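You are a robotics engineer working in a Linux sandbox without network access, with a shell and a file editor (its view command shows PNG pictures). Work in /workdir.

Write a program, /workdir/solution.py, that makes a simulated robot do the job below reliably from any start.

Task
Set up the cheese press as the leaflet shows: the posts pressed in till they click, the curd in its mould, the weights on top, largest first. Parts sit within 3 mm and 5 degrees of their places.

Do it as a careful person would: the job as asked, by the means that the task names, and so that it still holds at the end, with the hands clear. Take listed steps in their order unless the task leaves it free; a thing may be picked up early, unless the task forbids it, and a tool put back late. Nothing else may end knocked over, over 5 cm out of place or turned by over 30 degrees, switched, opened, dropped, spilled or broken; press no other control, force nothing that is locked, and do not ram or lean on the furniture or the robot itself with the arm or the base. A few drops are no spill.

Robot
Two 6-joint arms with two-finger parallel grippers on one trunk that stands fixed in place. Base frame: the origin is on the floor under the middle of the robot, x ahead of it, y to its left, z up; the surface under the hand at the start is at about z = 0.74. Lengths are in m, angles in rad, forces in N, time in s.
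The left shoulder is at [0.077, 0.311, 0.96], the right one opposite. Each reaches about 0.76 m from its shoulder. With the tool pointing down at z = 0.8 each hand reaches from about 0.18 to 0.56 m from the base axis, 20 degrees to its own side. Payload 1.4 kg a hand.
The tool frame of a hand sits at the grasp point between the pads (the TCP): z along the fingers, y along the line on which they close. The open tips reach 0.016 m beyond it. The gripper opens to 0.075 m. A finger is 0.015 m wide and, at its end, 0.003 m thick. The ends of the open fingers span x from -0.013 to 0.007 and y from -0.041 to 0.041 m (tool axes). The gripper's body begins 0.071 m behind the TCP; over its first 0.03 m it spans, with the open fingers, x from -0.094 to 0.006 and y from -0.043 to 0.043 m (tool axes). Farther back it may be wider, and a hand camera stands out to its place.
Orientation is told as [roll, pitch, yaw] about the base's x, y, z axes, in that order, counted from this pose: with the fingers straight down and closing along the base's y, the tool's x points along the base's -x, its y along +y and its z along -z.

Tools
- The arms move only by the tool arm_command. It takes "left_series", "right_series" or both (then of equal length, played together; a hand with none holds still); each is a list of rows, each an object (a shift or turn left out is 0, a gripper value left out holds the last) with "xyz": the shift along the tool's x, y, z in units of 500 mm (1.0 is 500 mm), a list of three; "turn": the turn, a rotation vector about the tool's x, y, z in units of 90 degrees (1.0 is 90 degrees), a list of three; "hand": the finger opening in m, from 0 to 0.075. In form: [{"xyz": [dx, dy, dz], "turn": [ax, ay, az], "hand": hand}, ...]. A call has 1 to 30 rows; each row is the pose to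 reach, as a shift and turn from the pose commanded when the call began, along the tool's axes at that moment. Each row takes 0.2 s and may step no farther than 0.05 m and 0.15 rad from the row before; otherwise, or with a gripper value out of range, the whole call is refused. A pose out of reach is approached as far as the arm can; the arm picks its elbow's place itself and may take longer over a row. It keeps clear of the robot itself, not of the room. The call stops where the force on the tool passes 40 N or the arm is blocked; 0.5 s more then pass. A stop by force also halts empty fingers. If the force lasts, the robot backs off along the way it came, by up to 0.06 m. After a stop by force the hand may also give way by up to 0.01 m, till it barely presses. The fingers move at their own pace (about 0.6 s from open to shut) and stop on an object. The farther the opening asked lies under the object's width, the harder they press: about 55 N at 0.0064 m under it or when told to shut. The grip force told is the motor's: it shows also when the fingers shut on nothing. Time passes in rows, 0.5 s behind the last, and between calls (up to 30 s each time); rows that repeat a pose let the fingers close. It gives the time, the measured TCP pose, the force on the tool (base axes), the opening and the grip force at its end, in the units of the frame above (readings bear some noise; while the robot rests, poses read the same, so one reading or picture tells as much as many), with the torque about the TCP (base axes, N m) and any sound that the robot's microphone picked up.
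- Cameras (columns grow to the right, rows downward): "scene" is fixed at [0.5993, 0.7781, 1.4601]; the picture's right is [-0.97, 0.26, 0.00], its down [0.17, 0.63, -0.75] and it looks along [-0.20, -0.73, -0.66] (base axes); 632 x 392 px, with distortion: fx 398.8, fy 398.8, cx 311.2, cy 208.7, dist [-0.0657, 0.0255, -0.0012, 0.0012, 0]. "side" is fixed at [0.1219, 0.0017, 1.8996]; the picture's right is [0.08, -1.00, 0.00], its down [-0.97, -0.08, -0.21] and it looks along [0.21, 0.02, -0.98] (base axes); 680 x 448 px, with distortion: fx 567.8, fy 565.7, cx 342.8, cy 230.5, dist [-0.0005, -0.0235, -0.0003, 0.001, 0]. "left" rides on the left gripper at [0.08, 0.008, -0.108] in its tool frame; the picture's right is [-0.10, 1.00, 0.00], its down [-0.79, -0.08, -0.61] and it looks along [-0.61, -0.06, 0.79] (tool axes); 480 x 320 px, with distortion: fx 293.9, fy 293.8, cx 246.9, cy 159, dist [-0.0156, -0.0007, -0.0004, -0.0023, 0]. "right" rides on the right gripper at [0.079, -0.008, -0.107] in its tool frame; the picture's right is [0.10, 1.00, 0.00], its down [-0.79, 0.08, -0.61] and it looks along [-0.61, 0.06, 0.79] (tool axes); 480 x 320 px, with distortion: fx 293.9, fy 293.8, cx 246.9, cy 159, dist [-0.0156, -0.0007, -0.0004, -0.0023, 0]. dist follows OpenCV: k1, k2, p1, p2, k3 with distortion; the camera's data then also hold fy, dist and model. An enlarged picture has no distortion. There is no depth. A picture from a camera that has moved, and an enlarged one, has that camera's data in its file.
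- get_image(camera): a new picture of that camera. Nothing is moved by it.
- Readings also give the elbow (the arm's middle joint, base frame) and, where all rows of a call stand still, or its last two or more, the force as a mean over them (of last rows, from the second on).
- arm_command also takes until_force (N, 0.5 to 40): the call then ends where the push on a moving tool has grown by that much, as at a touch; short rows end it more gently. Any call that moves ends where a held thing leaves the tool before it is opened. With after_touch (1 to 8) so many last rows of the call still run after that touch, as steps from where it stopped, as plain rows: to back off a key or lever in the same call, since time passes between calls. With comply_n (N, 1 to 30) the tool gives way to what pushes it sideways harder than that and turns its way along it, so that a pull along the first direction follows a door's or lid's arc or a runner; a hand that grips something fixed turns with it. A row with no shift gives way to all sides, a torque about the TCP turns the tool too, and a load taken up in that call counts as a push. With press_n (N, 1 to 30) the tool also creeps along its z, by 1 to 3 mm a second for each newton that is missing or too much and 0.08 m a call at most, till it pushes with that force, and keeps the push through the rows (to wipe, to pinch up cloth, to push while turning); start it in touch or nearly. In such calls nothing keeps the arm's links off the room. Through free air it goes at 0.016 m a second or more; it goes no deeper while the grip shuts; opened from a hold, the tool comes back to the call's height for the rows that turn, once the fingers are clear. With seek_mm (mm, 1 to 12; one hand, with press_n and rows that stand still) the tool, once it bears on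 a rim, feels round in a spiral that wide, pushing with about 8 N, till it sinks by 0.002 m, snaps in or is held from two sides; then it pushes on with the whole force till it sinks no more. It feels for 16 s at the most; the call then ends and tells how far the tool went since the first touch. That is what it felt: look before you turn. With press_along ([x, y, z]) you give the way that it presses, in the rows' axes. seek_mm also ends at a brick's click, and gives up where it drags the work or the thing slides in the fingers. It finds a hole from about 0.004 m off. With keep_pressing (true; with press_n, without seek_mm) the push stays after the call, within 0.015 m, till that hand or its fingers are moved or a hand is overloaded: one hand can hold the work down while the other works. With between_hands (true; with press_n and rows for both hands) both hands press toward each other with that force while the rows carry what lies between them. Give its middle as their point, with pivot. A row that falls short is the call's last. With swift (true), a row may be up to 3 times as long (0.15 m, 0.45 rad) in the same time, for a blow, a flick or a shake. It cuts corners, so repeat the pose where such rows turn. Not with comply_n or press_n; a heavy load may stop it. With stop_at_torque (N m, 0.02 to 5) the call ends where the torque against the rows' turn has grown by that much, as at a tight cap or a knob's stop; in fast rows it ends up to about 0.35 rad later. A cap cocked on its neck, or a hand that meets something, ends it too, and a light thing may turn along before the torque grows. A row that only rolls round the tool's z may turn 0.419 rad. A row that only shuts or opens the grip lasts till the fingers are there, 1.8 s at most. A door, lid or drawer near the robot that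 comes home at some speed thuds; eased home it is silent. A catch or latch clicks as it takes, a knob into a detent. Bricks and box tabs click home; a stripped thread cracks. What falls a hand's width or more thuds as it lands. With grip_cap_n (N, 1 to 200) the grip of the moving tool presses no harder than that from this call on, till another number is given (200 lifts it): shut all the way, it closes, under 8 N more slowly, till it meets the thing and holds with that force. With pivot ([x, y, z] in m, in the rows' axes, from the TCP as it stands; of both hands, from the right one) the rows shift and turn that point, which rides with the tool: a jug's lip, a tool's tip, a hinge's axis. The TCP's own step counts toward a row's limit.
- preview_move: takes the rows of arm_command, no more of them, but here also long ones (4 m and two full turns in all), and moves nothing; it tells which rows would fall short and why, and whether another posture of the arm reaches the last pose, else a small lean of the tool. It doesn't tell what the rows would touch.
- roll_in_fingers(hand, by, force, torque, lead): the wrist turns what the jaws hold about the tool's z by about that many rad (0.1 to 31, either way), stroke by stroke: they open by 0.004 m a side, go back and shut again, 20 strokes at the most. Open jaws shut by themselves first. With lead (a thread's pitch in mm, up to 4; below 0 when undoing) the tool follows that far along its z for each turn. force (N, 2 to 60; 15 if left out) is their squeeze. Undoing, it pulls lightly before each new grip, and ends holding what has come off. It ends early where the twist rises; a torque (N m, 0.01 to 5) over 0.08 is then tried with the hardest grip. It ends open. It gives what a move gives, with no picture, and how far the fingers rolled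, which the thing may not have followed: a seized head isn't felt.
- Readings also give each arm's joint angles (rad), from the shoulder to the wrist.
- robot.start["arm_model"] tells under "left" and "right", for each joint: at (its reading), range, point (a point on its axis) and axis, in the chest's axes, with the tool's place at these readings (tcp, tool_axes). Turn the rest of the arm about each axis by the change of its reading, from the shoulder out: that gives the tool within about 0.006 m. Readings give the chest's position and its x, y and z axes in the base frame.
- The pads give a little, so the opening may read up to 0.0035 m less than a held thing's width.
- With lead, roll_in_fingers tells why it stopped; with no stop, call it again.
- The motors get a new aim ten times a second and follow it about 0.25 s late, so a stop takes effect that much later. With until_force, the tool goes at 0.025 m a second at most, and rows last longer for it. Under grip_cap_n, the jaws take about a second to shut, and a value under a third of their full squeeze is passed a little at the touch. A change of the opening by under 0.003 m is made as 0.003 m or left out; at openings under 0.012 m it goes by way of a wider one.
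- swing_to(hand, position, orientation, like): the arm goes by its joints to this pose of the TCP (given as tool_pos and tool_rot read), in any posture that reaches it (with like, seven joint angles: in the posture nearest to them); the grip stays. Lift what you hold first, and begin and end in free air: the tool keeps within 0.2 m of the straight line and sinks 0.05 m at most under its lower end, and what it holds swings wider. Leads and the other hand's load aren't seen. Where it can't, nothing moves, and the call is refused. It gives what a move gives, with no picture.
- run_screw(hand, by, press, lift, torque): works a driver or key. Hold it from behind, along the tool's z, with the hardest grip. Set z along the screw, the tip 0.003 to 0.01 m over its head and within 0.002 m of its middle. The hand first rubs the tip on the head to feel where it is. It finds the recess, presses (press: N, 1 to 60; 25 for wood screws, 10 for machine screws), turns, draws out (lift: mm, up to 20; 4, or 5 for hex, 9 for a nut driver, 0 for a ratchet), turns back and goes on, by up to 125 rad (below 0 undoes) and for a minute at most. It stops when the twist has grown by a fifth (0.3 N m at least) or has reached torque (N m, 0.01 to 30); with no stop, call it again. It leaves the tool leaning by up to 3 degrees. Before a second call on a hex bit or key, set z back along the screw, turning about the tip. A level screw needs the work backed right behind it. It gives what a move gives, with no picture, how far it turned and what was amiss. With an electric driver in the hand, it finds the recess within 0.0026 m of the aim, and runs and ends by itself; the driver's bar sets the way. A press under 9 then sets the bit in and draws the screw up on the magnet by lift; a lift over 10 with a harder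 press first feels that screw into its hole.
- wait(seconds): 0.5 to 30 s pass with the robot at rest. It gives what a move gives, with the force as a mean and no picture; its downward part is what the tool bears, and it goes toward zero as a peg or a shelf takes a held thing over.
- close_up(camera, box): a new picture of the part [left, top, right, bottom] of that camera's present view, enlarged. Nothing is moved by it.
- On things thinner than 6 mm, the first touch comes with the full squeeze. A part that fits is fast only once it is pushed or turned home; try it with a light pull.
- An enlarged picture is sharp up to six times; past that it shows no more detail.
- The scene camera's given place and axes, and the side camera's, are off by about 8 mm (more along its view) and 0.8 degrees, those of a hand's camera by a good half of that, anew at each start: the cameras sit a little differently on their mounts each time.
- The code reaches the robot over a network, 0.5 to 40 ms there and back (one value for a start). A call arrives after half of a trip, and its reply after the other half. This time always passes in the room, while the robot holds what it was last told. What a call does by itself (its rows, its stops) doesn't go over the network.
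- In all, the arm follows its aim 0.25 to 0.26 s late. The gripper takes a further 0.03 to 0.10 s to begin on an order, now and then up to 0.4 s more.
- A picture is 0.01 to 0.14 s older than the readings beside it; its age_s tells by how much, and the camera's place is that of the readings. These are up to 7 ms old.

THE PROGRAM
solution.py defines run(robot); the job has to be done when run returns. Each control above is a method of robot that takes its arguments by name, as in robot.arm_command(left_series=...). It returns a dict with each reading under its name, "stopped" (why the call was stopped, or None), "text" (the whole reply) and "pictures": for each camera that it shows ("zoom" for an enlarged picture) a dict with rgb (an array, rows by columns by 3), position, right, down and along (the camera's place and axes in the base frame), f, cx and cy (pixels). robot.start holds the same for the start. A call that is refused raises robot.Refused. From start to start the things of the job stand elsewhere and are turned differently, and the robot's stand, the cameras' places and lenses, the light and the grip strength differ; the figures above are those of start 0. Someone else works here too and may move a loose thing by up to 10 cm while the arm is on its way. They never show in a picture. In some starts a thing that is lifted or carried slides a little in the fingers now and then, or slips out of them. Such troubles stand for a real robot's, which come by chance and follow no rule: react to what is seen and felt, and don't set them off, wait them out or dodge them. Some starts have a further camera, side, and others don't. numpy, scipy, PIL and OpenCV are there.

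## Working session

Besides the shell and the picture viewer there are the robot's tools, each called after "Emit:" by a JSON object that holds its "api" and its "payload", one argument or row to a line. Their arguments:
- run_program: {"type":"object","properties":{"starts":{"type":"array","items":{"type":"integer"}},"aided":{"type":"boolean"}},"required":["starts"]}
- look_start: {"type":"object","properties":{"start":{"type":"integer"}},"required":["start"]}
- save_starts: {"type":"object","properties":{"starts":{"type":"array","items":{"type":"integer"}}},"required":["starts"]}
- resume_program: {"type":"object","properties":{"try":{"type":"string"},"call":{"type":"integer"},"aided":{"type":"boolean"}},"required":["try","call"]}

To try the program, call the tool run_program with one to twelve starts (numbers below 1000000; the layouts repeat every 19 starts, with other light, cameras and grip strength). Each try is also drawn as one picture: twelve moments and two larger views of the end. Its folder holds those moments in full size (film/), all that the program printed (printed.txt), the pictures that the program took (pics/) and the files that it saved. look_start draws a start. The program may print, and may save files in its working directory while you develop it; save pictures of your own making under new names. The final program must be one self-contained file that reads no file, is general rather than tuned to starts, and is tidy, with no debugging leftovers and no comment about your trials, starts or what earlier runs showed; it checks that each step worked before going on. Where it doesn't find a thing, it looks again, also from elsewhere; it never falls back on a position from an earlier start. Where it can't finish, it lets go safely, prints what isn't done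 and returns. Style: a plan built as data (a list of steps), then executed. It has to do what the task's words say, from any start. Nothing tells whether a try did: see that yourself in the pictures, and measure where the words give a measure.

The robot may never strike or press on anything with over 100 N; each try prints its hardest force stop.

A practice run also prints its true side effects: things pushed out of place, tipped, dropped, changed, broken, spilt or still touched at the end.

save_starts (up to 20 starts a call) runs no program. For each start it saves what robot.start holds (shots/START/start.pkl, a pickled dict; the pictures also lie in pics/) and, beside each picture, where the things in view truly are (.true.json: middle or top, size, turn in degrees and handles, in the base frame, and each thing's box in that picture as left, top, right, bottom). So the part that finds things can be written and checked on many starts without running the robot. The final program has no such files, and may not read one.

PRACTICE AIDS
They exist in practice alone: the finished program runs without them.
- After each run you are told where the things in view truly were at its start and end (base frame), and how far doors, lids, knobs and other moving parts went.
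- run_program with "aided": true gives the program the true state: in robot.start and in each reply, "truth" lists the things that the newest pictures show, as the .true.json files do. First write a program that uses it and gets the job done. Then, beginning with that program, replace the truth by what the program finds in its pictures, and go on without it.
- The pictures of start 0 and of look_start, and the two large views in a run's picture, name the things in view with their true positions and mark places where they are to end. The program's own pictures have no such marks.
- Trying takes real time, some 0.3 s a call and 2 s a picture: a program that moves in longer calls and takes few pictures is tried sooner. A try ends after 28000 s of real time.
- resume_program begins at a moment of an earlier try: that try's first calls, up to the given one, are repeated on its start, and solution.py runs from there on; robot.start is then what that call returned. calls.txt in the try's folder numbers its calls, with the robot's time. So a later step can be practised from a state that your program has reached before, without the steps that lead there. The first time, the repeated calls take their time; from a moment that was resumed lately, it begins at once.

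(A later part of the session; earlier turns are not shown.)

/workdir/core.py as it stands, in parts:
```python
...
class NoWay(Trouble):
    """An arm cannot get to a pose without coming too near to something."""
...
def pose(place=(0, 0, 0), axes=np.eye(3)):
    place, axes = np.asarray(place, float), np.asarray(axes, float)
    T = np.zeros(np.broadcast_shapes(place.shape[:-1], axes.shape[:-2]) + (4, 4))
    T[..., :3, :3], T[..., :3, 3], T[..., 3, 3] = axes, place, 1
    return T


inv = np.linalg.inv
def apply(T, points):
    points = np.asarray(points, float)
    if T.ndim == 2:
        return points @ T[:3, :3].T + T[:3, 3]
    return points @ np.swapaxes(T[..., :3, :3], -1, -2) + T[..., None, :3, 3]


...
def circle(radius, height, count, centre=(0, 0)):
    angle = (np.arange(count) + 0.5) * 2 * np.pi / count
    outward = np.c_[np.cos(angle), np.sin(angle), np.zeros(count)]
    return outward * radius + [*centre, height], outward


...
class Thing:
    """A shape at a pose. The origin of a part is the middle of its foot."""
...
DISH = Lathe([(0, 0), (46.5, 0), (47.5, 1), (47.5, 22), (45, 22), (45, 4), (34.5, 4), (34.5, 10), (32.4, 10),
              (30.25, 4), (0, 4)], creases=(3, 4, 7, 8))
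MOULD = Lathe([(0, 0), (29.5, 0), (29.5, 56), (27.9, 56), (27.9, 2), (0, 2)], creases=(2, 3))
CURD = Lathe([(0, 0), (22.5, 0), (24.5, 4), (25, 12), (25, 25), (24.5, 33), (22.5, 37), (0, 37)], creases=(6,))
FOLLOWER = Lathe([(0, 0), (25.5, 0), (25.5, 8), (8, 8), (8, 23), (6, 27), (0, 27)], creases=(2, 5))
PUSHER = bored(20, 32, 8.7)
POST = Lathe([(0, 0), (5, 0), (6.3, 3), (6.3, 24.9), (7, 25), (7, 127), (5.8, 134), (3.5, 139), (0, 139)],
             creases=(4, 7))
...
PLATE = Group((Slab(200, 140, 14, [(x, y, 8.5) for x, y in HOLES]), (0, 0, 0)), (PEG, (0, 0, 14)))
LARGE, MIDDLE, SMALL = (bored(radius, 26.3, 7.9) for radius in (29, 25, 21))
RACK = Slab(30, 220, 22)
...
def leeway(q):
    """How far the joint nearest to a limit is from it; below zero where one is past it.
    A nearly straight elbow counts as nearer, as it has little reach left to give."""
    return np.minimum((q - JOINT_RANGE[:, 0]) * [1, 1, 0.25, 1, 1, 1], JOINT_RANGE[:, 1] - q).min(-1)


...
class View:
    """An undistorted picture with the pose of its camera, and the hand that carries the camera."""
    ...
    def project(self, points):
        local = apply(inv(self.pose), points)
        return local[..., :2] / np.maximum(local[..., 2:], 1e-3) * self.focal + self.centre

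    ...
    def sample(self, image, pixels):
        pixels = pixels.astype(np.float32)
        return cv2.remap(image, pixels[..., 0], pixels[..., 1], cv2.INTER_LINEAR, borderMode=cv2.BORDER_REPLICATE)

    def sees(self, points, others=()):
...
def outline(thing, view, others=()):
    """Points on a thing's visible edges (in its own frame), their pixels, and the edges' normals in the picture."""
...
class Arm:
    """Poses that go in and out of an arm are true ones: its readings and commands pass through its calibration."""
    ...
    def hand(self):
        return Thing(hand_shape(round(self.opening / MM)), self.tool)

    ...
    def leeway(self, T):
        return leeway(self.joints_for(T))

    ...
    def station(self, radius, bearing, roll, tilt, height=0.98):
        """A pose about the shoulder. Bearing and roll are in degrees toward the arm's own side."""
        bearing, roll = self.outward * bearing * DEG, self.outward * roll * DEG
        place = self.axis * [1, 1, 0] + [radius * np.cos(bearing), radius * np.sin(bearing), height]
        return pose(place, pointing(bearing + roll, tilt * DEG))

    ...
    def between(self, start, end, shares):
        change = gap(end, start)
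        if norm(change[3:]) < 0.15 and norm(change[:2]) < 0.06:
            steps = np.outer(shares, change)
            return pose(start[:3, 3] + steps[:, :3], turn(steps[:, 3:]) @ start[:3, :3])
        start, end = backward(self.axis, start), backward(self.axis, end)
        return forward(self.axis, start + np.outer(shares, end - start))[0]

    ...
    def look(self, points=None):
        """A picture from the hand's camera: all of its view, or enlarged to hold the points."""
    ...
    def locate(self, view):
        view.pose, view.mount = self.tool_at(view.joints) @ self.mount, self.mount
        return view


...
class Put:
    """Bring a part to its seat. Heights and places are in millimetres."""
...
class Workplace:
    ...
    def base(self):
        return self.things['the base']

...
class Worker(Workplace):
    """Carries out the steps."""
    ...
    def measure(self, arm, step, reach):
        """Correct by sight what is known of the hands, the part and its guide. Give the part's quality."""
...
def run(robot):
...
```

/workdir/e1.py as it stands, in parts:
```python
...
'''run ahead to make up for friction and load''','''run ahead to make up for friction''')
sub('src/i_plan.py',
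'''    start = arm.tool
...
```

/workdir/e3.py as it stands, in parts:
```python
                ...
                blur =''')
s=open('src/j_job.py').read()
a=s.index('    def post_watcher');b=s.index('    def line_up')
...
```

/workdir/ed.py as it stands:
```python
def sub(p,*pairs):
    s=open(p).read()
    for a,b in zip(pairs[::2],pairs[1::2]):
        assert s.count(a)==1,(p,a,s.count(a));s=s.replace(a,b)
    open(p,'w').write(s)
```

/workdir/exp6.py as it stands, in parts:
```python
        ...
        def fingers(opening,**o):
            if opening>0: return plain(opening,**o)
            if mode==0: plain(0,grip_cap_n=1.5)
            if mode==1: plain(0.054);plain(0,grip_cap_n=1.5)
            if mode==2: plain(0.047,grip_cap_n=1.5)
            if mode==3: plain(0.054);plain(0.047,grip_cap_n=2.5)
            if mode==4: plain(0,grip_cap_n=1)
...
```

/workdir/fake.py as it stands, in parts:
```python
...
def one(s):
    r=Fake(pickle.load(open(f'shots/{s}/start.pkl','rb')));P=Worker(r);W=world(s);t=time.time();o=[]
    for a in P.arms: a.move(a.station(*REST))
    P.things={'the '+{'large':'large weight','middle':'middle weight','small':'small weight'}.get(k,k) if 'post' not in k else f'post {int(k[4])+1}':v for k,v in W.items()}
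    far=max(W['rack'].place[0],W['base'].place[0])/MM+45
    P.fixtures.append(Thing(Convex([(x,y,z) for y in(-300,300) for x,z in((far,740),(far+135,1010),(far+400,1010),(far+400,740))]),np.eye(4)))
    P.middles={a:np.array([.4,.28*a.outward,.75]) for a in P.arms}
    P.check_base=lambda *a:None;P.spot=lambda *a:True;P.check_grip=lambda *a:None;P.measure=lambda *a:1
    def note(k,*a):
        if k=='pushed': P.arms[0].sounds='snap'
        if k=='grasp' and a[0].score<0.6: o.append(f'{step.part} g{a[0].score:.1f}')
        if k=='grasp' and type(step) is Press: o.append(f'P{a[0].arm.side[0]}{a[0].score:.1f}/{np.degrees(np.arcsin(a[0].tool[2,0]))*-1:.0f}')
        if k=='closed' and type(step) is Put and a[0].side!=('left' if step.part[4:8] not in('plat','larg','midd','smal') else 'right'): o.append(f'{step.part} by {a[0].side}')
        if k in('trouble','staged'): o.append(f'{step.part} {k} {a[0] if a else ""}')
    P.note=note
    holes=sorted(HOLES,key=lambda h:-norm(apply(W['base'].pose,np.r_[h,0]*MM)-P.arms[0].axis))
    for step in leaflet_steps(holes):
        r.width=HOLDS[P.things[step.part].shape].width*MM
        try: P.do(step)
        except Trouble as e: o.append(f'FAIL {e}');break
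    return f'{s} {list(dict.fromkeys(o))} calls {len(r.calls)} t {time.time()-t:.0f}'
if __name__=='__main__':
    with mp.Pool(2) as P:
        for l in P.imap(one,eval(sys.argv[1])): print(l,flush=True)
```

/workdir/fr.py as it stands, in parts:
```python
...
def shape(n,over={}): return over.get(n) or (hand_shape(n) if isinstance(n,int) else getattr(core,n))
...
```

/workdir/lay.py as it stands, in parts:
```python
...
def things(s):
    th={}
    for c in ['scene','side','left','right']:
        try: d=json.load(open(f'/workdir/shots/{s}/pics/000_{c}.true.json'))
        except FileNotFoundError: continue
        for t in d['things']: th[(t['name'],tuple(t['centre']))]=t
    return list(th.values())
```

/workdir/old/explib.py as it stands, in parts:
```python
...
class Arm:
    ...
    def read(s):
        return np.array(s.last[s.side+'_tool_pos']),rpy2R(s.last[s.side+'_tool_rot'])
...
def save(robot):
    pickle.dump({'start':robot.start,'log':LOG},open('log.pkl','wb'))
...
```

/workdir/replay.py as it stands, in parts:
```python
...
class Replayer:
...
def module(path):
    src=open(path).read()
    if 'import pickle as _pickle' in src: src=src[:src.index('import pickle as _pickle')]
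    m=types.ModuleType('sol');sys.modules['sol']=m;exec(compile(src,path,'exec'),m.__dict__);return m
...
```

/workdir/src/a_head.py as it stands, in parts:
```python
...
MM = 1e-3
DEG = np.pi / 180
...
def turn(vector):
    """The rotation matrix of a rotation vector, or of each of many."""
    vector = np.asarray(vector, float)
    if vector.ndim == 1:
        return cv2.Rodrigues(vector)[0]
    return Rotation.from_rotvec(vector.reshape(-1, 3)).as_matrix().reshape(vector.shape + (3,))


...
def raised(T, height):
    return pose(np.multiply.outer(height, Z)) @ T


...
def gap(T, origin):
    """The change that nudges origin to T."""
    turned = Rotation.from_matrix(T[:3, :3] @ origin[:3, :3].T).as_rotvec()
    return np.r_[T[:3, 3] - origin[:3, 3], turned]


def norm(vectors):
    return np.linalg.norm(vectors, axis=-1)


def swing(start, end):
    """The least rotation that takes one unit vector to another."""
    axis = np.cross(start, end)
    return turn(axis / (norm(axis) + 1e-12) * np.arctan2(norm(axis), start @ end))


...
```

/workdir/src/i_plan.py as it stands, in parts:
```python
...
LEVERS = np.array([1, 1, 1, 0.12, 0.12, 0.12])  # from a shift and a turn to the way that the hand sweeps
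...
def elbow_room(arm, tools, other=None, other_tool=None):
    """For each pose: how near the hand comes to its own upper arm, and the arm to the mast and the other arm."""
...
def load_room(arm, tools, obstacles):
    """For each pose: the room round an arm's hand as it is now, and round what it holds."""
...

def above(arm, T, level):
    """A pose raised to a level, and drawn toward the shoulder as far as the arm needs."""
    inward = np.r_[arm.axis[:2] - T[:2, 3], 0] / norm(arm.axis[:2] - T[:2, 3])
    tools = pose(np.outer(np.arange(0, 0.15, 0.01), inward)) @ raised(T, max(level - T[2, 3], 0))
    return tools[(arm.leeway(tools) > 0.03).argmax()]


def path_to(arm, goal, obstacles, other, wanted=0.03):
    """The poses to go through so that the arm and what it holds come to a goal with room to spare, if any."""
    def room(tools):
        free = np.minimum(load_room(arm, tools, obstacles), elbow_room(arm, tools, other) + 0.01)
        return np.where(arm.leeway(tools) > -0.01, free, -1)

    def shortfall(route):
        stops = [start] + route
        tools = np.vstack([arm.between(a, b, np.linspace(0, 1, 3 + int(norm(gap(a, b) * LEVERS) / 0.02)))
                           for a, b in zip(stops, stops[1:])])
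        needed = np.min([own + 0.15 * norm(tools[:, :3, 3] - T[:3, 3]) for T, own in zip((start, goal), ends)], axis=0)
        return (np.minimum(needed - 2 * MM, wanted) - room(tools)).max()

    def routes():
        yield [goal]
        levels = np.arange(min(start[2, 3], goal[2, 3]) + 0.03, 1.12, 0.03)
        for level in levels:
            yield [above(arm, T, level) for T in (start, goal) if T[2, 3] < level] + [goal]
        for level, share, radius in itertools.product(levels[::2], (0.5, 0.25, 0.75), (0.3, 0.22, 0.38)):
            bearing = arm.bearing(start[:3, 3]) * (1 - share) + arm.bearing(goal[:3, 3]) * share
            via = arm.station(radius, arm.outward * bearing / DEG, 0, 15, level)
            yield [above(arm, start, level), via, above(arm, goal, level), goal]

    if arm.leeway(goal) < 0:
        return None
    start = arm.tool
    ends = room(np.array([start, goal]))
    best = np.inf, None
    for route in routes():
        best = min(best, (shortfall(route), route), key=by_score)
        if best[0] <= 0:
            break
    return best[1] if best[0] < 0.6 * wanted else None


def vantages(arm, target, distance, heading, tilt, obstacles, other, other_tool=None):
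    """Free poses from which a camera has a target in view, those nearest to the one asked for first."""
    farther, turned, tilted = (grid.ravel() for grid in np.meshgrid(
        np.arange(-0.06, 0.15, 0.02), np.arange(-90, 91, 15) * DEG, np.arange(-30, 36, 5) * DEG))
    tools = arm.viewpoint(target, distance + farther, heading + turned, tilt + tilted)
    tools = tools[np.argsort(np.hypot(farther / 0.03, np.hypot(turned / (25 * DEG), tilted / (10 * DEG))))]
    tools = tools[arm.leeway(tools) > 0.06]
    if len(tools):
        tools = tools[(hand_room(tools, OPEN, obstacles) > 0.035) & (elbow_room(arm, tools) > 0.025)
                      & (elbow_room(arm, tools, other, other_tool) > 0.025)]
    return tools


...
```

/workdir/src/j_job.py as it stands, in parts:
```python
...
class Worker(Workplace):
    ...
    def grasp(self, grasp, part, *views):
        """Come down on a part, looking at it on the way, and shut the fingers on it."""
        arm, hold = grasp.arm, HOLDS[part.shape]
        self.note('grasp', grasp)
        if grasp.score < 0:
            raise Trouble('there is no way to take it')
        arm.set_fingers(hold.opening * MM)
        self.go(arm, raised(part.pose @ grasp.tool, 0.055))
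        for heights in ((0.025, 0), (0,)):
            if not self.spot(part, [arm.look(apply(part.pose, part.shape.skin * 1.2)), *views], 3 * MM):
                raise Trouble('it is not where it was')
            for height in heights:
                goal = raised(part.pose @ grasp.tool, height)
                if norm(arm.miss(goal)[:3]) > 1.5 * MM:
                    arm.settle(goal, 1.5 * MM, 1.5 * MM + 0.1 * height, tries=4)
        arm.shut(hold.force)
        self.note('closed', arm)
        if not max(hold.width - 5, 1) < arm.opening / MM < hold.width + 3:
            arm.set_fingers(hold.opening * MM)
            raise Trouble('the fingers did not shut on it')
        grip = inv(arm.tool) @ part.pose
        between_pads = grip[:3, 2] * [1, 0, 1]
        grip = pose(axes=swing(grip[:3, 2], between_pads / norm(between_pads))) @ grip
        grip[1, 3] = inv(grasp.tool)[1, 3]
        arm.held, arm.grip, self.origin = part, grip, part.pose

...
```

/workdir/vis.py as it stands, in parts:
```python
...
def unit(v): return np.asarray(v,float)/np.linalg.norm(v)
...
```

```bash
cd /workdir; mkdir -p snaps; cat > snap.py <<'EOF'
# dump the state before every measure (and the pictures it took) for offline experiments
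from replay import *
import multiprocessing as mp
def one(run):
    out='snaps/'+os.path.basename(run)+'.pkl'
    if os.path.exists(out): return
    m=module(run+'/sol.py');r=Replayer(run);S=[];old=m.Worker.measure;look=m.Arm.look;cur=[None]
    names={v:k for k,v in vars(m).items() if k in 'BASE DISH MOULD CURD FOLLOWER PUSHER POST PLATE LARGE MIDDLE SMALL RACK'.split()}
    def spy_look(arm,points=None):
        v=look(arm,points)
        if cur[0] is not None: cur[0]['views'].append((arm.side,r.log[len(r.calls)-1][2]['pictures']['zoom'],arm.joints.copy(),arm.opening))
        return v
    def spy(w,arm,step,reach):
        nm={id(t):k for k,t in w.things.items()}
        s=dict(things={k:(names[t.shape],t.pose.copy()) for k,t in w.things.items()},seated=[nm.get(id(t)) for t in w.seated],step=dict(step.__dict__),reach=reach,side=arm.side,views=[],tries=w.tries,
               arms=[dict({k:copy.deepcopy(getattr(a,k)) for k in 'errors stand drift joints opening grip mount'.split()},held=nm.get(id(a.held))) for a in w.arms])
        cur[0]=s
        try: return old(w,arm,step,reach)
        finally:
            cur[0]=None;s['call']=len(r.calls);s['truth']=r.log[len(r.calls)-1][2].get('truth');s['after']=w.things[step.part].pose.copy();S.append(s)
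    m.Worker.measure=spy;m.Arm.look=spy_look;m.print=lambda *a:None
    try: m.run(r)
    except Done: pass
    pickle.dump(dict(start=r.start,S=S),open(out,'wb'));print(run,len(S),len(r.calls),len(r.log),flush=True)
if __name__=='__main__':
    with mp.Pool(2,maxtasksperchild=1) as P: P.map(one,sorted(sum([glob.glob('runs/'+p+'_*') for p in sys.argv[1:]],[])),1)
EOF
OMP_NUM_THREADS=1 nohup python snap.py 031 029 > /tmp/snap.log 2>&1 &
sed -n 1,200p src/b_shapes.py | head -120; cat src/d_kinematics.py
```

```text
# ---------------------------------------------------------------- shapes
# Each shape gives its edges as seen from an eye (points and tangents), tells
# which points it hides from an eye, and how far points are from its surface.

def circle(radius, height, count, centre=(0, 0)):
    angle = (np.arange(count) + 0.5) * 2 * np.pi / count
    outward = np.c_[np.cos(angle), np.sin(angle), np.zeros(count)]
    return outward * radius + [*centre, height], outward


def line(start, end, step):
    count = max(1, round(norm(end - start) / step))
    along = (np.arange(count)[:, None] + 0.5) / count
    return start + along * (end - start), np.tile((end - start) / norm(end - start), (count, 1))


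def joined(edges):
    edges = list(edges) or [(np.zeros((0, 3)), np.zeros((0, 3)))]
    return [np.concatenate(column) for column in zip(*edges)]


class Convex:
    """The hull of some corners."""

    def __init__(self, corners):
        self.corners = np.array(corners, float) * MM
        faces = np.unique(ConvexHull(self.corners).equations.round(7), axis=0)
        self.normals, self.offsets = faces[:, :3], faces[:, 3]
        self.middle = (self.corners.min(0) + self.corners.max(0)) / 2
        self.size = norm(self.corners - self.middle).max()

    def hides(self, points, eye, margin):
        near = points @ self.normals.T + self.offsets - margin
        far = self.normals @ eye + self.offsets - margin
        with np.errstate(divide='ignore', invalid='ignore'):
            crossing = near / (near - far)
        enters = np.where((near > 0) & (far <= 0), crossing, 0).max(1)
        leaves = np.where((near <= 0) & (far > 0), crossing, 1).min(1)
        return (enters < leaves) & ~((near > 0) & (far > 0)).any(1)

    def distance(self, points):
        return (points @ self.normals.T + self.offsets).max(-1)


def box(x, y, z):
    return Convex(list(itertools.product(x, y, z)))


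class Slab(Convex):
    """A flat block with round holes (x, y, radius) in its top."""

    def __init__(self, length, width, height, holes=()):
        super().__init__(list(itertools.product((-length / 2, length / 2), (-width / 2, width / 2), (0, height))))
        self.holes = np.reshape(holes, (-1, 3)) * MM
        self.height = height * MM
        self.rim = np.array([(1, 1, 1), (-1, 1, 1), (-1, -1, 1), (1, -1, 1)]) * [length / 2, width / 2, height] * MM
        rim = joined(self.sides(15 * MM))[0]
        self.skin = np.vstack([rim, rim * [1, 1, 0], rim * [0.5, 0.5, 0]])

    def sides(self, step):
        return [line(a, b, step) for a, b in zip(self.rim, np.roll(self.rim, 1, axis=0))]

    def edges(self, eye, step):
        found = self.sides(1.5 * step)
        for x, y, radius in self.holes:
            points, outward = circle(radius, self.height, max(20, int(2 * np.pi * radius / step)), (x, y))
            found.append((points, np.cross(Z, outward)))
        return joined(found)

    def distance(self, points):
        beyond = np.abs(points - self.middle) - (self.rim[0] - self.middle)
        return norm(np.maximum(beyond, 0)) + np.minimum(beyond.max(-1), 0)


class Lathe:
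    """A round body. Its profile (radius, height) runs from the underside outward, up and back in;
    the corners numbered in creases show as lines even where they are not on the silhouette."""

    def __init__(self, profile, creases=()):
        self.profile, self.creases = np.array(profile, float) * MM, creases
        steps = np.diff(self.profile, axis=0)
        self.lengths = norm(steps)
        self.runs = steps / self.lengths[:, None]
        self.normals = self.runs[:, ::-1] * [1, -1]
        self.radius, self.height = self.profile.max(0)
        self.middle, self.size = Z * self.height / 2, np.hypot(self.radius, self.height / 2)
        levels = np.linspace(0, self.height, 2 + int(self.height / 0.02))
        self.skin = np.vstack([circle(self.radius, level, 4 + int(self.radius / 0.003))[0] for level in levels])

    def edges(self, eye, step):
        found = []
        for i, (radius, height) in list(enumerate(self.profile))[1:-1]:
            points, outward = circle(radius, height, max(16, int(2 * np.pi * radius / step)))
            before, after = (n[0] * (outward @ eye - radius) + n[1] * (eye[2] - height) > 0
                             for n in self.normals[i - 1:i + 1])
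            convex = self.runs[i - 1] @ self.normals[i] > 0
            shown = ((before != after) & convex) | (before & after & (i in self.creases))
            found.append((points[shown], np.cross(Z, outward[shown])))
        for start, end, normal in zip(self.profile, self.profile[1:], self.normals):
            if normal[0] < 0.2 or norm(end - start) < step / 2:
                continue
            cosine = (start[0] - normal[1] * (eye[2] - start[1]) / normal[0]) / (norm(eye[:2]) + 1e-9)
            if abs(cosine) < 1:
                for angle in np.arctan2(eye[1], eye[0]) + np.array([-1, 1]) * np.arccos(cosine):
                    plane = np.array([[np.cos(angle), np.sin(angle), 0], Z])
                    found.append(line(start @ plane, end @ plane, step))
        return joined(found)

    def hides(self, points, eye, margin):
        depth = norm(eye - points)[:, None]
        way = (eye - points) / depth
        start = self.profile[:-1] + self.normals * margin
        flat = np.abs(self.normals[:, 0]) < 1e-6
        slope = -self.normals[:, 1] / np.where(flat, 1, self.normals[:, 0])
        pp, pw, ww = ((a[:, :2] * b[:, :2]).sum(1)[:, None] for a, b in ((points, points), (points, way), (way, way)))
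        r0, r1 = start[:, 0] + slope * (points[:, 2:] - start[:, 1]), slope * way[:, 2:]
        a, b, c = ww - r1 * r1, pw - r0 * r1, pp - r0 * r0
        hidden = np.zeros(len(points), bool)
        with np.errstate(divide='ignore', invalid='ignore'):
            for sign in (-1, 1):
# ---------------------------------------------------------------- kinematics
# Joint angles: swivel, shoulder, elbow, wrist pitch, wrist yaw, roll.

SHOULDER_OFFSET, UPPER_ARM, FOREARM, WRIST_LINK = 0.02, 0.264, 0.25224, 0.074
FOREARM_BEND = 0.24017
WRIST_TO_TCP = np.array([0.044, 0, 0.1663])
FINGERS_DOWN = np.diag([-1.0, 1, -1])
JOINT_RANGE = np.array([(-2.5, 2.5), (-1.53, 2.05), (0.45, 3.05), (-1.535, 1.535), (-1.535, 1.535), (-2.059, 2.059)])
STIFFNESS = np.array([80, 75, 68, 12, 12, 12])  # N m / rad


def forward(axis, q):
    """The tool's pose and the places of shoulder, elbow, forearm's end and wrist, for an arm on this swivel axis."""
    swivel, shoulder, elbow, wrist, yaw, roll = np.moveaxis(q, -1, 0)
    pitch = shoulder + elbow + wrist - np.pi
    outward = np.stack([np.cos(swivel), np.sin(swivel), 0 * swivel], -1)
    chain = [axis + SHOULDER_OFFSET * outward]
    for length, angle in ((UPPER_ARM, shoulder), (FOREARM, shoulder + elbow - FOREARM_BEND), (-WRIST_LINK, pitch)):
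        chain.append(chain[-1] + length * (np.sin(angle)[..., None] * outward + np.cos(angle)[..., None] * Z))
    axes = about(Z, swivel) @ about(Y, pitch) @ about(X, yaw) @ about(Z, roll) @ FINGERS_DOWN
    return pose(chain[-1] + axes @ WRIST_TO_TCP, axes), np.stack(chain, -2)


def backward(axis, T):
    """The joint angles for a pose of the tool. The elbow is straight where the pose is too far."""
    wrist = T[..., :3, 3] - T[..., :3, :3] @ WRIST_TO_TCP - axis
    swivel = np.arctan2(wrist[..., 1], wrist[..., 0])
    M = about(Z, -swivel) @ T[..., :3, :3] @ FINGERS_DOWN
    pitch = np.arctan2(M[..., 0, 2], M[..., 2, 2])
    out = norm(wrist[..., :2]) - SHOULDER_OFFSET + WRIST_LINK * np.sin(pitch)
    up = wrist[..., 2] + WRIST_LINK * np.cos(pitch)
    bend = np.arccos(np.clip((out ** 2 + up ** 2 - UPPER_ARM ** 2 - FOREARM ** 2) / (2 * UPPER_ARM * FOREARM), -1, 1))
    shoulder = np.arctan2(out, up) - np.arctan2(FOREARM * np.sin(bend), UPPER_ARM + FOREARM * np.cos(bend))
    elbow = bend + FOREARM_BEND
    return np.stack([swivel, shoulder, elbow, pitch + np.pi - shoulder - elbow,
                     -np.arcsin(np.clip(M[..., 1, 2], -1, 1)), np.arctan2(M[..., 1, 0], M[..., 1, 1])], -1)


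def give(q, force):
    """How far each soft joint gives while the tool presses straight down with a force."""
    rises = forward(0 * Z, q[..., None, :] + 1e-4 * np.eye(6))[0][..., 2, 3] - forward(0 * Z, q)[0][..., None, 2, 3]
    return -force * rises / 1e-4 / STIFFNESS


def leeway(q):
    """How far the joint nearest to a limit is from it; below zero where one is past it.
    A nearly straight elbow counts as nearer, as it has little reach left to give."""
    return np.minimum((q - JOINT_RANGE[:, 0]) * [1, 1, 0.25, 1, 1, 1], JOINT_RANGE[:, 1] - q).min(-1)


def pointing(heading, tilt):
    """The tool's axes with the fingers tilted from straight down toward a heading."""
    return about(Z, heading) @ about(Y, -tilt) @ FINGERS_DOWN


def sagged(q, errors):
    """The true joint angles at these readings; errors holds six offsets and the wrist's give under the hand."""
    pitch = q[..., 1:4].sum(-1) - np.pi
    return q + errors[:6] - np.multiply.outer(np.sin(pitch) * errors[6], np.eye(6)[3])
```

```bash
cd /workdir; cat > /tmp/e2.py <<'EOF'
from ed import sub
s=open('src/i_plan.py').read()
a=s.index('def above(arm, T, level):');b=s.index('def vantages(')
s=s[:a]+'''def above(arm, T, level):
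    """A pose raised to a level, and drawn toward the shoulder as far as the arm needs. Where that serves,
    it is drawn along the gap between the fingers."""
    inward, along = unit((arm.axis - T[:3, 3]) * [1, 1, 0]), unit(np.cross(Z, T[:3, 1]))
    if abs(along @ inward) > 0.7:
        inward = along * np.sign(along @ inward)
    tools = pose(np.outer(np.arange(0, 0.15, 0.01), inward)) @ raised(T, max(level - T[2, 3], 0))
    return tools[(arm.leeway(tools) > 0.03).argmax()]


def clear_above(arm, T, obstacles):
    """A pose itself if a hand and its load have room there; else the lowest one over it where they have."""
    tools = [T] + [above(arm, T, T[2, 3] + rise) for rise in np.arange(0.01, 0.13, 0.01)]
    room = np.minimum(load_room(arm, np.array(tools), obstacles), 0.02)
    return tools[np.where(arm.leeway(np.array(tools)) > -0.01, room, -1).argmax()]


def path_to(arm, goal, obstacles, other, wanted=0.03):
    """The poses to go through so that the arm and what it holds come to a goal with room to spare, if any.
    A narrow place is left upward and entered from above."""
    def room(tools):
        free = np.minimum(load_room(arm, tools, obstacles), elbow_room(arm, tools, other) + 0.01)
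        return np.where(arm.leeway(tools) > -0.01, free, -1)

    def shortfall(route):
        """The largest share of the room asked for that a route lacks."""
        stops = [start] + route
        tools = np.vstack([arm.between(a, b, np.linspace(0, 1, 3 + int(norm(gap(a, b) * LEVERS) / 0.014)))
                           for a, b in zip(stops, stops[1:])])
        asked = [own - 2 * MM + 0.15 * norm(tools[:, :3, 3] - T[:3, 3]) for T, own in zip((start, end), rooms)]
        asked = np.minimum(np.min(asked, axis=0), wanted)
        return ((asked - room(tools)) / np.maximum(asked, 0.01)).max()

    def routes():
        yield [end]
        levels = np.arange(min(start[2, 3], end[2, 3]) + 0.03, 1.12, 0.03)
        for level in levels:
            yield [above(arm, T, level) for T in (start, end) if T[2, 3] < level] + [end]
        for level, share, radius in itertools.product(levels[::2], (0.5, 0.25, 0.75), (0.3, 0.22, 0.38)):
            bearing = arm.bearing(start[:3, 3]) * (1 - share) + arm.bearing(end[:3, 3]) * share
            via = arm.station(radius, arm.outward * bearing / DEG, 0, 15, level)
            yield [above(arm, start, level), via, above(arm, end, level), end]

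    if arm.leeway(goal) < 0:
        return None
    here = arm.tool
    start, end = clear_above(arm, here, obstacles), clear_above(arm, goal, obstacles)
    rooms = room(np.array([start, end]))
    best = np.inf, None
    for route in routes():
        best = min(best, (shortfall(route), route), key=by_score)
        if best[0] <= 0:
            break
    return [start] * (start is not here) + best[1] + [goal] * (end is not goal) if best[0] < 0.6 else None


'''+s[b:]
open('src/i_plan.py','w').write(s)
sub('src/a_head.py','''def swing(start, end):''','''def unit(vector):
    return vector / (norm(vector) + 1e-12)


def swing(start, end):''','turn(axis / (norm(axis) + 1e-12) * np.arctan2','turn(unit(axis) * np.arctan2')
sub('src/j_job.py','''        between_pads = grip[:3, 2] * [1, 0, 1]
        grip = pose(axes=swing(grip[:3, 2], between_pads / norm(between_pads))) @ grip
''','''        grip = pose(axes=swing(grip[:3, 2], unit(grip[:3, 2] * [1, 0, 1]))) @ grip
''')
sub('fake.py','''    P.note=note
''','''    P.note=note
    real_path=path_to;low=[1]
    def spy(arm,goal,obs,other):
        route=real_path(arm,goal,obs,other)
        if route:
            st=[arm.tool]+route;T=np.vstack([arm.between(a,b,np.linspace(0,1,3+int(norm(gap(a,b)*LEVERS)/0.003))) for a,b in zip(st,st[1:])])
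            rm=load_room(arm,T,P.scenery);d=np.minimum(norm(T[:,:2,3]-T[0,:2,3]),norm(T[:,:2,3]-T[-1,:2,3]))
            bad=(rm<np.minimum(rm[0],rm[-1])-0.002)&(rm<0.008)|(d>0.008)&(rm<0.01)
            if bad.any(): o.append(f'{type(step).__name__} {step.part} room {rm[bad].min()*1e3:.0f} ends {rm[0]*1e3:.0f},{rm[-1]*1e3:.0f} d{d[bad].max()*1e3:.0f}')
        else: o.append(f'{step.part} noway')
        return route
    core.path_to=spy
''')
EOF
PYTHONPATH=. python /tmp/e2.py; python build.py devlog.py; cat /tmp/snap.log; time OMP_NUM_THREADS=1 python fake.py '[6,8,9,10]' 2>&1 | tail -12 | cut -c1-600
```

```text
6 ['the curd staged [400. 280. 750.]', 'Pr0.8/40', 'Pl0.8/35', 'Pr0.9/20', 'Pl0.9/15', 'the middle weight g0.3'] calls 441 t 40
8 ['the curd staged [400. 280. 750.]', 'Pr0.9/15', 'Pr0.9/10', 'Pl0.9/15', 'Pl0.9/10'] calls 434 t 53
9 ['Pl0.9/10', 'Pr0.9/10', 'Pl1.0/10'] calls 389 t 63
10 ['Pr0.9/25', 'Pl0.9/30', 'Pl0.9/10'] calls 385 t 49
real	1m43.770s
user	1m40.664s
sys	0m1.480s
```

```bash
cd /workdir; cat > mh.py <<'EOF'
# rerun Worker.measure of core.py on dumped states
import pickle,sys,glob,os,numpy as np,core,multiprocessing as mp
from core import *
from PIL import Image
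np.set_printoptions(precision=1,suppress=True,linewidth=220,floatmode='fixed',sign=' ')
class R:
    def __init__(s,start): s.start=start
def load(name): return pickle.load(open(f'snaps/{name}.pkl','rb'))
def rebuild(d,s):
    w=Worker(R(d['start']));w.things={k:Thing(getattr(core,n),p.copy()) for k,(n,p) in s['things'].items()};w.seated=[w.things[k] for k in s['seated'] if k];w.tries=s['tries']
    for a,st in zip(w.arms,s['arms']):
        for k,v in st.items(): setattr(a,k,np.copy(v) if isinstance(v,np.ndarray) else v)
        a.held=w.things.get(st['held'])
    arm=w.arms[s['side']=='right'];step=Put(**s['step']);Q=list(s['views'])
    def mk(a):
        def look(points=None):
            i=next((i for i,q in enumerate(Q) if q[0]==a.side),None)
            if i is None: raise NoWay('none')
            side,p,j,o=Q.pop(i);v=View(dict(p,rgb=np.array(Image.open(p['file']).convert('RGB'))));a.joints=j;a.opening=o
            v.joints,v.hand=j,a.hand.shape;w.V.append(v);return a.locate(v)
        return look
    w.V=[]
    for a in w.arms: a.look=mk(a)
    w.post_watcher=lambda *a,**k:None
    return w,arm,step
def error(w,s,step,T=None):
    """estimated minus true place of the part's middle, relative to the base"""
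    part=w.things[step.part];mid=part.middle if T is None else apply(T,part.shape.middle)
    b=next((t for t in s['truth'] if 'base' in t['name']),None)
    key={'the dish':'dish','the mould':'mould','the curd':'curd','the follower':'follower','the pusher':'pusher','the plate':'plate'}.get(step.part,'post' if 'post' in step.part else step.part.split()[1])
    c=[np.array(t['centre']) for t in s['truth'] if key in t['name']]
    if not b or not c: return None
    es=[(mid-w.base.middle)-(p-np.array(b['centre'])-[0,0,.0005]) for p in c]
    return min(es,key=norm)*1e3
def cases(pattern='*',part='post'):
    for f in sorted(glob.glob(f'snaps/{pattern}.pkl')):
        name=os.path.basename(f)[:-4];d=load(name)
        for s in d['S']:
            if part in s['step']['part']: yield name,d,s
def show(w,scale=1.3,things=None):
    from dev import sheet
    import cv2
    ims=[]
    for v in w.V:
        im=cv2.resize(v.rgb,None,fx=scale,fy=scale,interpolation=cv2.INTER_CUBIC)
        for t in things or w.things.values():
            for p in outline(t,v,w.scenery+[w.arms[0].hand,w.arms[1].hand][:0])[1]: cv2.circle(im,tuple(np.round(((p+0.5)*scale-0.5)*16).astype(int).tolist()),12,(255,0,255),-1,cv2.LINE_AA,4)
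        ims.append(im)
    return ims
EOF
sleep 420; cat /tmp/snap.log
```

```text
runs/029_start153 76 777 777
runs/029_start155 77 784 784
runs/029_start157 78 783 783
runs/029_start158 80 911 911
runs/029_start160 80 810 810
runs/029_start162 71 761 761
runs/029_start163 83 799 799
runs/029_start167 75 769 769
```

```bash
cd /workdir; sed -n 1,239p src/g_find.py | grep -v '^$' | head -215
```

```text
# ---------------------------------------------------------------- finding things
def peaks(image, apart, count, least):
    """The pixels (column, row) of an image's highest local maxima."""
    rows, columns = np.nonzero((image >= cv2.dilate(image, np.ones((apart, apart)))) & (image > least))
    return np.c_[columns, rows][np.argsort(-image[rows, columns])[:count]]
def holes_in_wood(view):
    """The pixels of small dark spots in light wood."""
    tones = cv2.GaussianBlur(view.tones, (0, 0), 1.2)
    width = int(view.focal / 26) * 2 + 1
    around = cv2.morphologyEx(tones, cv2.MORPH_CLOSE, cv2.getStructuringElement(cv2.MORPH_ELLIPSE, (width, width)))
    wooden = around[..., 0] > 1.05 * around[..., 2]
    depth = cv2.GaussianBlur(1 - tones[..., 1] / around[..., 1], (0, 0), width / 10)
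    return peaks(depth * wooden, width, 25, 0.1).astype(float)
def hole_patterns(view, height, level):
    """Rough poses of a slab of this height whose top, at this level, would have three or four of its holes on spots."""
    spots = view.on_level(holes_in_wood(view), level)[:, :2] @ [1, 1j]
    holes = np.array(HOLES) @ [1, 1j] * MM
    found = {}
    for first, second in itertools.permutations(spots, 2):
        stretch = (second - first) / (holes[1] - holes[0])
        if not 0.8 < abs(stretch) < 1.25:
            continue
        misses = np.abs(first + (holes - holes[0])[:, None] * stretch - spots)
        hit = misses.min(1) < 0.03
        if hit.sum() >= 3:
            chosen = misses.argmin(1)[hit]
            spin, middle = np.polyfit(holes[hit], spots[chosen], 1)
            T = pose([middle.real, middle.imag, level - height], about(Z, np.angle(spin)))
            found[frozenset(chosen)] = np.minimum(misses.min(1), 0.02).sum(), T
    return [T for _, T in sorted(found.values(), key=by_score)]
CELL = 2.5 * MM
GRID = np.stack(np.meshgrid(np.arange(0.14, 0.78, CELL), np.arange(-0.68, 0.72, CELL)), -1)
def on_grid(level):
    return np.dstack([GRID, np.full(GRID.shape[:2], level)])
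def shifted(image, shift):
    """An image of the grid whose cells show what lies this far from them."""
    matrix = np.c_[np.eye(2), -np.asarray(shift) / CELL]
    return cv2.warpAffine(image, matrix, image.shape[1::-1])
def in_sight(view, level, others):
    """Which cells of the grid a view sees at a level, judged on a coarser grid."""
    coarse = on_grid(level)[::4, ::4]
    seen = view.sees(coarse.reshape(-1, 3), others).reshape(coarse.shape[:2])
    return cv2.resize(seen.astype(np.float32), GRID.shape[1::-1], interpolation=cv2.INTER_NEAREST)
def likeness(tones, shape):
    """How much each of these tones is the colour of a shape, from 0 to 1."""
    colour, tolerance = np.array(COLOURS[shape], np.float32)
    red, green, blue = np.moveaxis(tones, -1, 0)
    features = np.stack([green, np.log(red / green), np.log(blue / green)], -1)
    return 1 / (1 + (((features - colour) / tolerance) ** 2).sum(-1) / 2) ** 2
def colour_match(thing, views, others):
    """The likeness of the pixels that a thing covers."""
    points = apply(thing.pose, thing.shape.skin * [0.6, 0.6, 0.7] + Z * 0.15 * thing.shape.height)
    if thing.shape is FOLLOWER:
        points = apply(thing.pose, circle(0.017, 0.005, 24)[0])
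    others = [other for other in others if other is not thing]
    tones = [view.sample(view.tones, view.project(points)[None])[0][view.sees(points, others)] for view in views]
    tones = np.concatenate(tones)
    return np.median(likeness(tones, thing.shape)) if len(tones) else 0
def round_spots(shape, views, others, level):
    """Places where the views show a band of a shape's colour at this level, ringed by edges at about its radius."""
    radius, total, weight = shape.radius, 0, 0.3
    cells = np.arange(-int(radius / CELL), int(radius / CELL) + 1) * CELL / radius
    band = np.abs(np.hypot(cells, cells[:, None]) - 0.65) < 0.2
    play = cv2.getStructuringElement(cv2.MORPH_ELLIPSE, (5, 5))
    for view in views:
        seen = in_sight(view, level, others)
        tones = view.sample(view.tones, view.project(on_grid(level)))
        gx, gy = (cv2.Sobel(tones, -1, *order, scale=1 / 8) for order in ((1, 0), (0, 1)))
        ring = 0
        for x, y, _ in circle(1, 0, 16)[0][:8].tolist():
            edge = np.maximum(norm(gx * x + gy * y) - norm(gx * y - gy * x), 0)
            edge = cv2.dilate(edge / (edge + 4), play) * seen
            ring = ring + (shifted(edge, (radius * x, radius * y)) + shifted(edge, (-radius * x, -radius * y))) / 16
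        patch = cv2.filter2D(likeness(tones, shape) * seen, -1, band / band.sum())
        share = cv2.blur(seen, (int(2 * radius / CELL),) * 2) ** 2 / (1 + (norm(GRID - view.place[:2]) / 0.3) ** 4)
        total, weight = total + share * patch * ring ** 4, weight + share
    score = cv2.GaussianBlur(total / weight, (0, 0), 1.2)
    return [GRID[row, column] for column, row in peaks(score, int(radius / CELL) * 2 + 1, 6, 0.0005)]
def best_views(views, thing, others, count=4):
    """The views that show most of a thing."""
    shown = [len(outline(thing, view, others)[0]) for view in views]
    return [views[i] for i in np.argsort(shown)[::-1][:count] if shown[i] >= 20]
def telling(shape):
    """The quality of a fit that shows a part to be there. The white follower and the bright posts have faint edges."""
    return 0.5 if shape in (FOLLOWER, POST) else 0.62
def fit_from(starts, shape, views, others, shift, angle, reach):
    """Fit a shape from each of some poses; give the best quality and its thing. The first one's lean is favoured."""
    best = 0, None
    for start in starts:
        thing, copies = Thing(shape, start), [copy.copy(view) for view in views]
        play = [Freedom([view], view.pose, spread(1, 0.15)) for view in copies[1:]]
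        match = fit([thing], copies, [loose(thing, shift, angle)] + play, others, reach)
        otherwise = lean(inv(starts[0]) @ thing.pose) > 5 * DEG
        best = max(best, (match.quality(thing) - 0.04 * otherwise, thing), key=by_score)
        if best[0] > 0.88:
            break
    return best
def leanings(T, shape, angle, count=6):
    """A pose set upright, and then leant by an angle to all sides, about the shape's middle."""
    middle = apply(T, shape.middle)
    return [pose(middle, turn(way * angle)) @ pose(-shape.middle) for way in [0 * Z, *circle(1, 0, count)[0]]]
def find_round(shapes, views, others):
    """Round parts of one colour that stand or lean somewhere on the table."""
    level, candidates = BOARD - 0.003, []
    for shape in shapes:
        for spot in round_spots(shape, views, others, level + (0.007 if shape is FOLLOWER else shape.height)):
            guess = Thing(shape, pose([*spot, level]))
            chosen = best_views(views, guess, others)
            if not chosen or overlaps(guess, others):
                continue
            starts = leanings(guess.pose, shape, 15 * DEG)
            quality, thing = fit_from(starts, shape, chosen, others, (6, 6, 4), 7, 7 * MM)
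            if quality > telling(shape) and abs(thing.middle[2] - guess.middle[2]) < 0.014:
                candidates.append((quality * colour_match(thing, chosen, others) ** 0.25, thing))
                if candidates[-1][0] > 0.8 and len(shapes) == 1:
                    break
    found = {}
    for score, thing in sorted(candidates, key=by_score, reverse=True):
        if score > 0.4 and thing.shape not in found and not overlaps(thing, found.values()):
            found[thing.shape] = thing
    return found
def overlaps(thing, others):
    return any(other.shape.distance(apply(inv(other.pose), thing.middle)) < 0.5 * min(thing.shape.radius, 0.02)
               for other in others if other is not PLATFORM)
def rod_support(views, others, level, way):
    """For each cell of the grid: how well the views show the two sides of a post whose middle is there."""
    middles, total, weight = on_grid(level), 0, 0.5
    for view in views:
        smooth = cv2.GaussianBlur(view.tones, (0, 0), 1.0)
        gx, gy = (cv2.Sobel(smooth, -1, *order, scale=1 / 8) for order in ((1, 0), (0, 1)))
        across = np.cross(middles - view.place, way)
        across *= POST.radius / norm(across)[..., None]
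        along = view.project(middles + 0.01 * way) - view.project(middles)
        tx, ty = np.moveaxis(along / (norm(along)[..., None] + 1e-9), -1, 0)[..., None].astype(np.float32)
        for distance in np.linspace(-0.045, 0.045, 5):
            centres = middles + distance * way
            seen = shifted(in_sight(view, centres[0, 0, 2], others), distance * way[:2])
            for side in (-1, 1):
                pixels = view.project(centres + side * across)
                x, y = view.sample(gx, pixels), view.sample(gy, pixels)
                edge = np.maximum(norm(x * ty - y * tx) - 3 * norm(x * tx + y * ty), 0)
                total, weight = total + seen * edge / (edge + 3) / 10, weight + seen / 10
    return cv2.GaussianBlur((total / weight).astype(np.float32), (0, 0), 0.8)
def find_rack(views, others):
    """The rack and its four posts."""
    support = rod_support(views, others, BOARD + 0.08, Z)
    holes = np.c_[RACK_HOLES, np.zeros(4)] * MM
    headings = np.arange(-14, 15) * DEG
    scores = np.array([sum(shifted(support, (about(Z, heading) @ hole)[:2]) for hole in holes) for heading in headings])
    for column, row in peaks(scores.max(0), 11, 4, 0.3):
        rack = Thing(RACK, pose([*GRID[row, column], BOARD], about(Z, headings[scores[:, row, column].argmax()])))
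        posts = [Thing(POST, rack.pose @ pose(hole)) for hole in holes]
        chosen = [copy.copy(view) for view in best_views(views, posts[1], others, 5)]
        freedoms = [Freedom([rack] + posts, rack.pose, spread((5, 5, 3), (0.5, 0.5, 2)))]
        freedoms += [Freedom([view], view.pose, spread(1, 0.15)) for view in chosen]
        match = fit(posts, chosen, freedoms, others + [rack], 3 * MM)
        if min(match.quality(post) for post in posts) > 0.5:
            return [rack] + posts
    return None
def find_post(holes, views, others):
    """A post that stands in one of some holes."""
    best = 0.65, None
    for hole in holes:
        guess = Thing(POST, hole)
        chosen = best_views(views, guess, others)
        if chosen and not overlaps(guess, others):
            best = max(best, fit_from([hole], POST, chosen, others, (3, 3, 0.5), 0.1, 3 * MM), key=by_score)
    return best[1]
def base_motion(press, view, others):
    """How the base has moved, with the parts on it; nothing if the view does not show it."""
    top = apply(press[0].pose, Z * BASE.height)
    for reaches, angle in [((40,), 0)] + [((110, 30), angle) for angle in (0, -9, 9, -18, 18)]:
        eye = copy.copy(view)
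        trial = [Thing(thing.shape, pose(top, about(Z, angle * DEG)) @ pose(-top) @ thing.pose) for thing in press]
        base = trial[0]
        for reach in reaches:
            was = apply(base.pose, Z * BASE.height)
            shift = eye.on_level(eye.project([was + slide(base, eye, others + trial, reach * MM)]), top[2])[0] - was
            for thing in trial:
                thing.pose = pose(shift) @ thing.pose
        freedoms = [Freedom(trial, base.pose, spread((20, 20, 0.01), (0.01, 0.01, 5))),
                    Freedom([eye], eye.pose, spread(1.5, 0.2))]
        if fit([base], [eye], freedoms, others + trial, 8 * MM).quality(base) > 0.65:
            return base.pose @ inv(press[0].pose)
    return np.eye(4)
def find_plate(views, others):
    slab = PLATE.members[0][0]
    best = 0.6, None
    for view in views:
        for T in hole_patterns(view, slab.height, BOARD + slab.height)[:3]:
            chosen = best_views(views, Thing(PLATE, T), others)
            if chosen and not any(norm(other.place[:2] - T[:2, 3]) < 0.08 for other in others if other.shape is BASE):
                best = max(best, fit_from([T], PLATE, chosen, others, 6, 7, 6 * MM), key=by_score)
        if best[0] > 0.85:
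            break
    return best[1]
```

```bash
cd /workdir; cat > m1.py <<'EOF'
from mh import *
import cv2
rows=[]
for name,d,s in cases(sys.argv[1]):
    if not any(a['held'] for a in s['arms']) or np.random.rand()>float(sys.argv[2]): continue
    w,arm,step=rebuild(d,s);w.measure(arm,step,s['reach']);post=w.things[step.part];e=error(w,s,step)
    if e is None: continue
    hs=(np.arange(-30,70)-e[2])*MM;strip=[]
    for v in w.V[:2]:
        f=unit(apply(inv(post.pose),v.place)*[1,1,0])*POST.radius;P=apply(post.pose,f+np.outer(hs,Z));px=v.project(P)[None]
        c=v.sample(v.rgb,px)[0];t=v.sample(v.tones,px)[0];see=v.sees(P,[x for x in w.scenery+[arm.hand] if x is not post]);k=np.log(t[:,0]/t[:,2])
        strip.append(np.r_[c*see[:,None],np.zeros((3,3)),np.repeat(np.clip(k*300,0,255)*see,3).reshape(-1,3),np.zeros((3,3))])
        if len(rows)<8: print(name,s['call'],np.round(k*see*100).astype(int)[::4])
    rows.append(np.concatenate(strip))
im=cv2.resize(np.array(rows).astype(np.uint8),None,fx=3,fy=8,interpolation=cv2.INTER_NEAREST);Image.fromarray(im).save('v/a.png');print(im.shape)
EOF
OMP_NUM_THREADS=1 python m1.py '029*' 0.4
```

```text
029_start153 341 [  0   0   0   0   0   0   0  22  52  58  70  72  81  86  44  28  28  28  28  28  27  27  25  23  19]
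029_start153 341 [   0    0    0    0    0    0    0   35   73  108   96   75   70   70   62   13   12   12   11   10    9    8    7    0    0]
029_start153 402 [  0  22  40  42  44  38  43  23  27  52  60  69  71  76  64  20  20  19  19  19  18  17  15  15  13]
029_start153 402 [ 0 29 16 11  4 -2  1 35 71 81 77 76 72 68 32  7  7  6  5  5  4  4  3  3  0]
029_start153 407 [  0   0   0   0   0   0   0   0  44  45  59  67  72  79  80  27  25  24  23  23  22  21  20  19  18]
029_start153 407 [   0    0    0    0    0    0    0    0   69  103   92   90   86   83   52   13   11   10   10    9    8    8    8    7    0]
029_start153 423 [  0   0   0   0   0   0   0  27  45  47  58  67  75  80  81  25  23  23  23  21  21  20  19  18  17]
029_start153 423 [   0    0    0    0    0    0    0   40   79  111   99   94   88   88   54   11   11   11   10   10   10    9    8    8    0]
029_start153 465 [  0   0   0   0   0   0   0   0   0   0   0   0   0   0   0   0   0   0   0  12  10   6   7   7   6]
029_start153 465 [ 0 45 40 29 21  0 -1  0 60 72 68 65 66 66 29  5  5  5  4  3  3  2  2  2  2]
029_start155 402 [  0   0   0   0   0   0   0   0  63  93  95  93  98  95  61  22  20  20  20  17  15  11   7   4   2]
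029_start155 402 [   0    0    0    0    0    0    0    0   72  107   99   85   83   81   63    5    5    5    5    5    4    4    0    0    0]
029_start155 414 [  0   0   0   0   0   0   0   0   0   0   0   0   0  99  36  25  24  21  19  19  17  18  15  11   8]
029_start155 414 [   0    0    0    0    0    0    0    0    0    0    0    0    0  104   68   15   14   14   12   14   13    0    0    0    0]
029_start155 468 [  0   0   0   0   0   0   0   0   0   0   0   0   0  95  57  27  25  25  22  20  18  15  14  11  10]
029_start155 468 [   0    0    0    0    0    0    0    0    0    0    0    0    0  107   60   20   17   15   12   10    7    5    4    0    0]
(408, 1236, 3)
```

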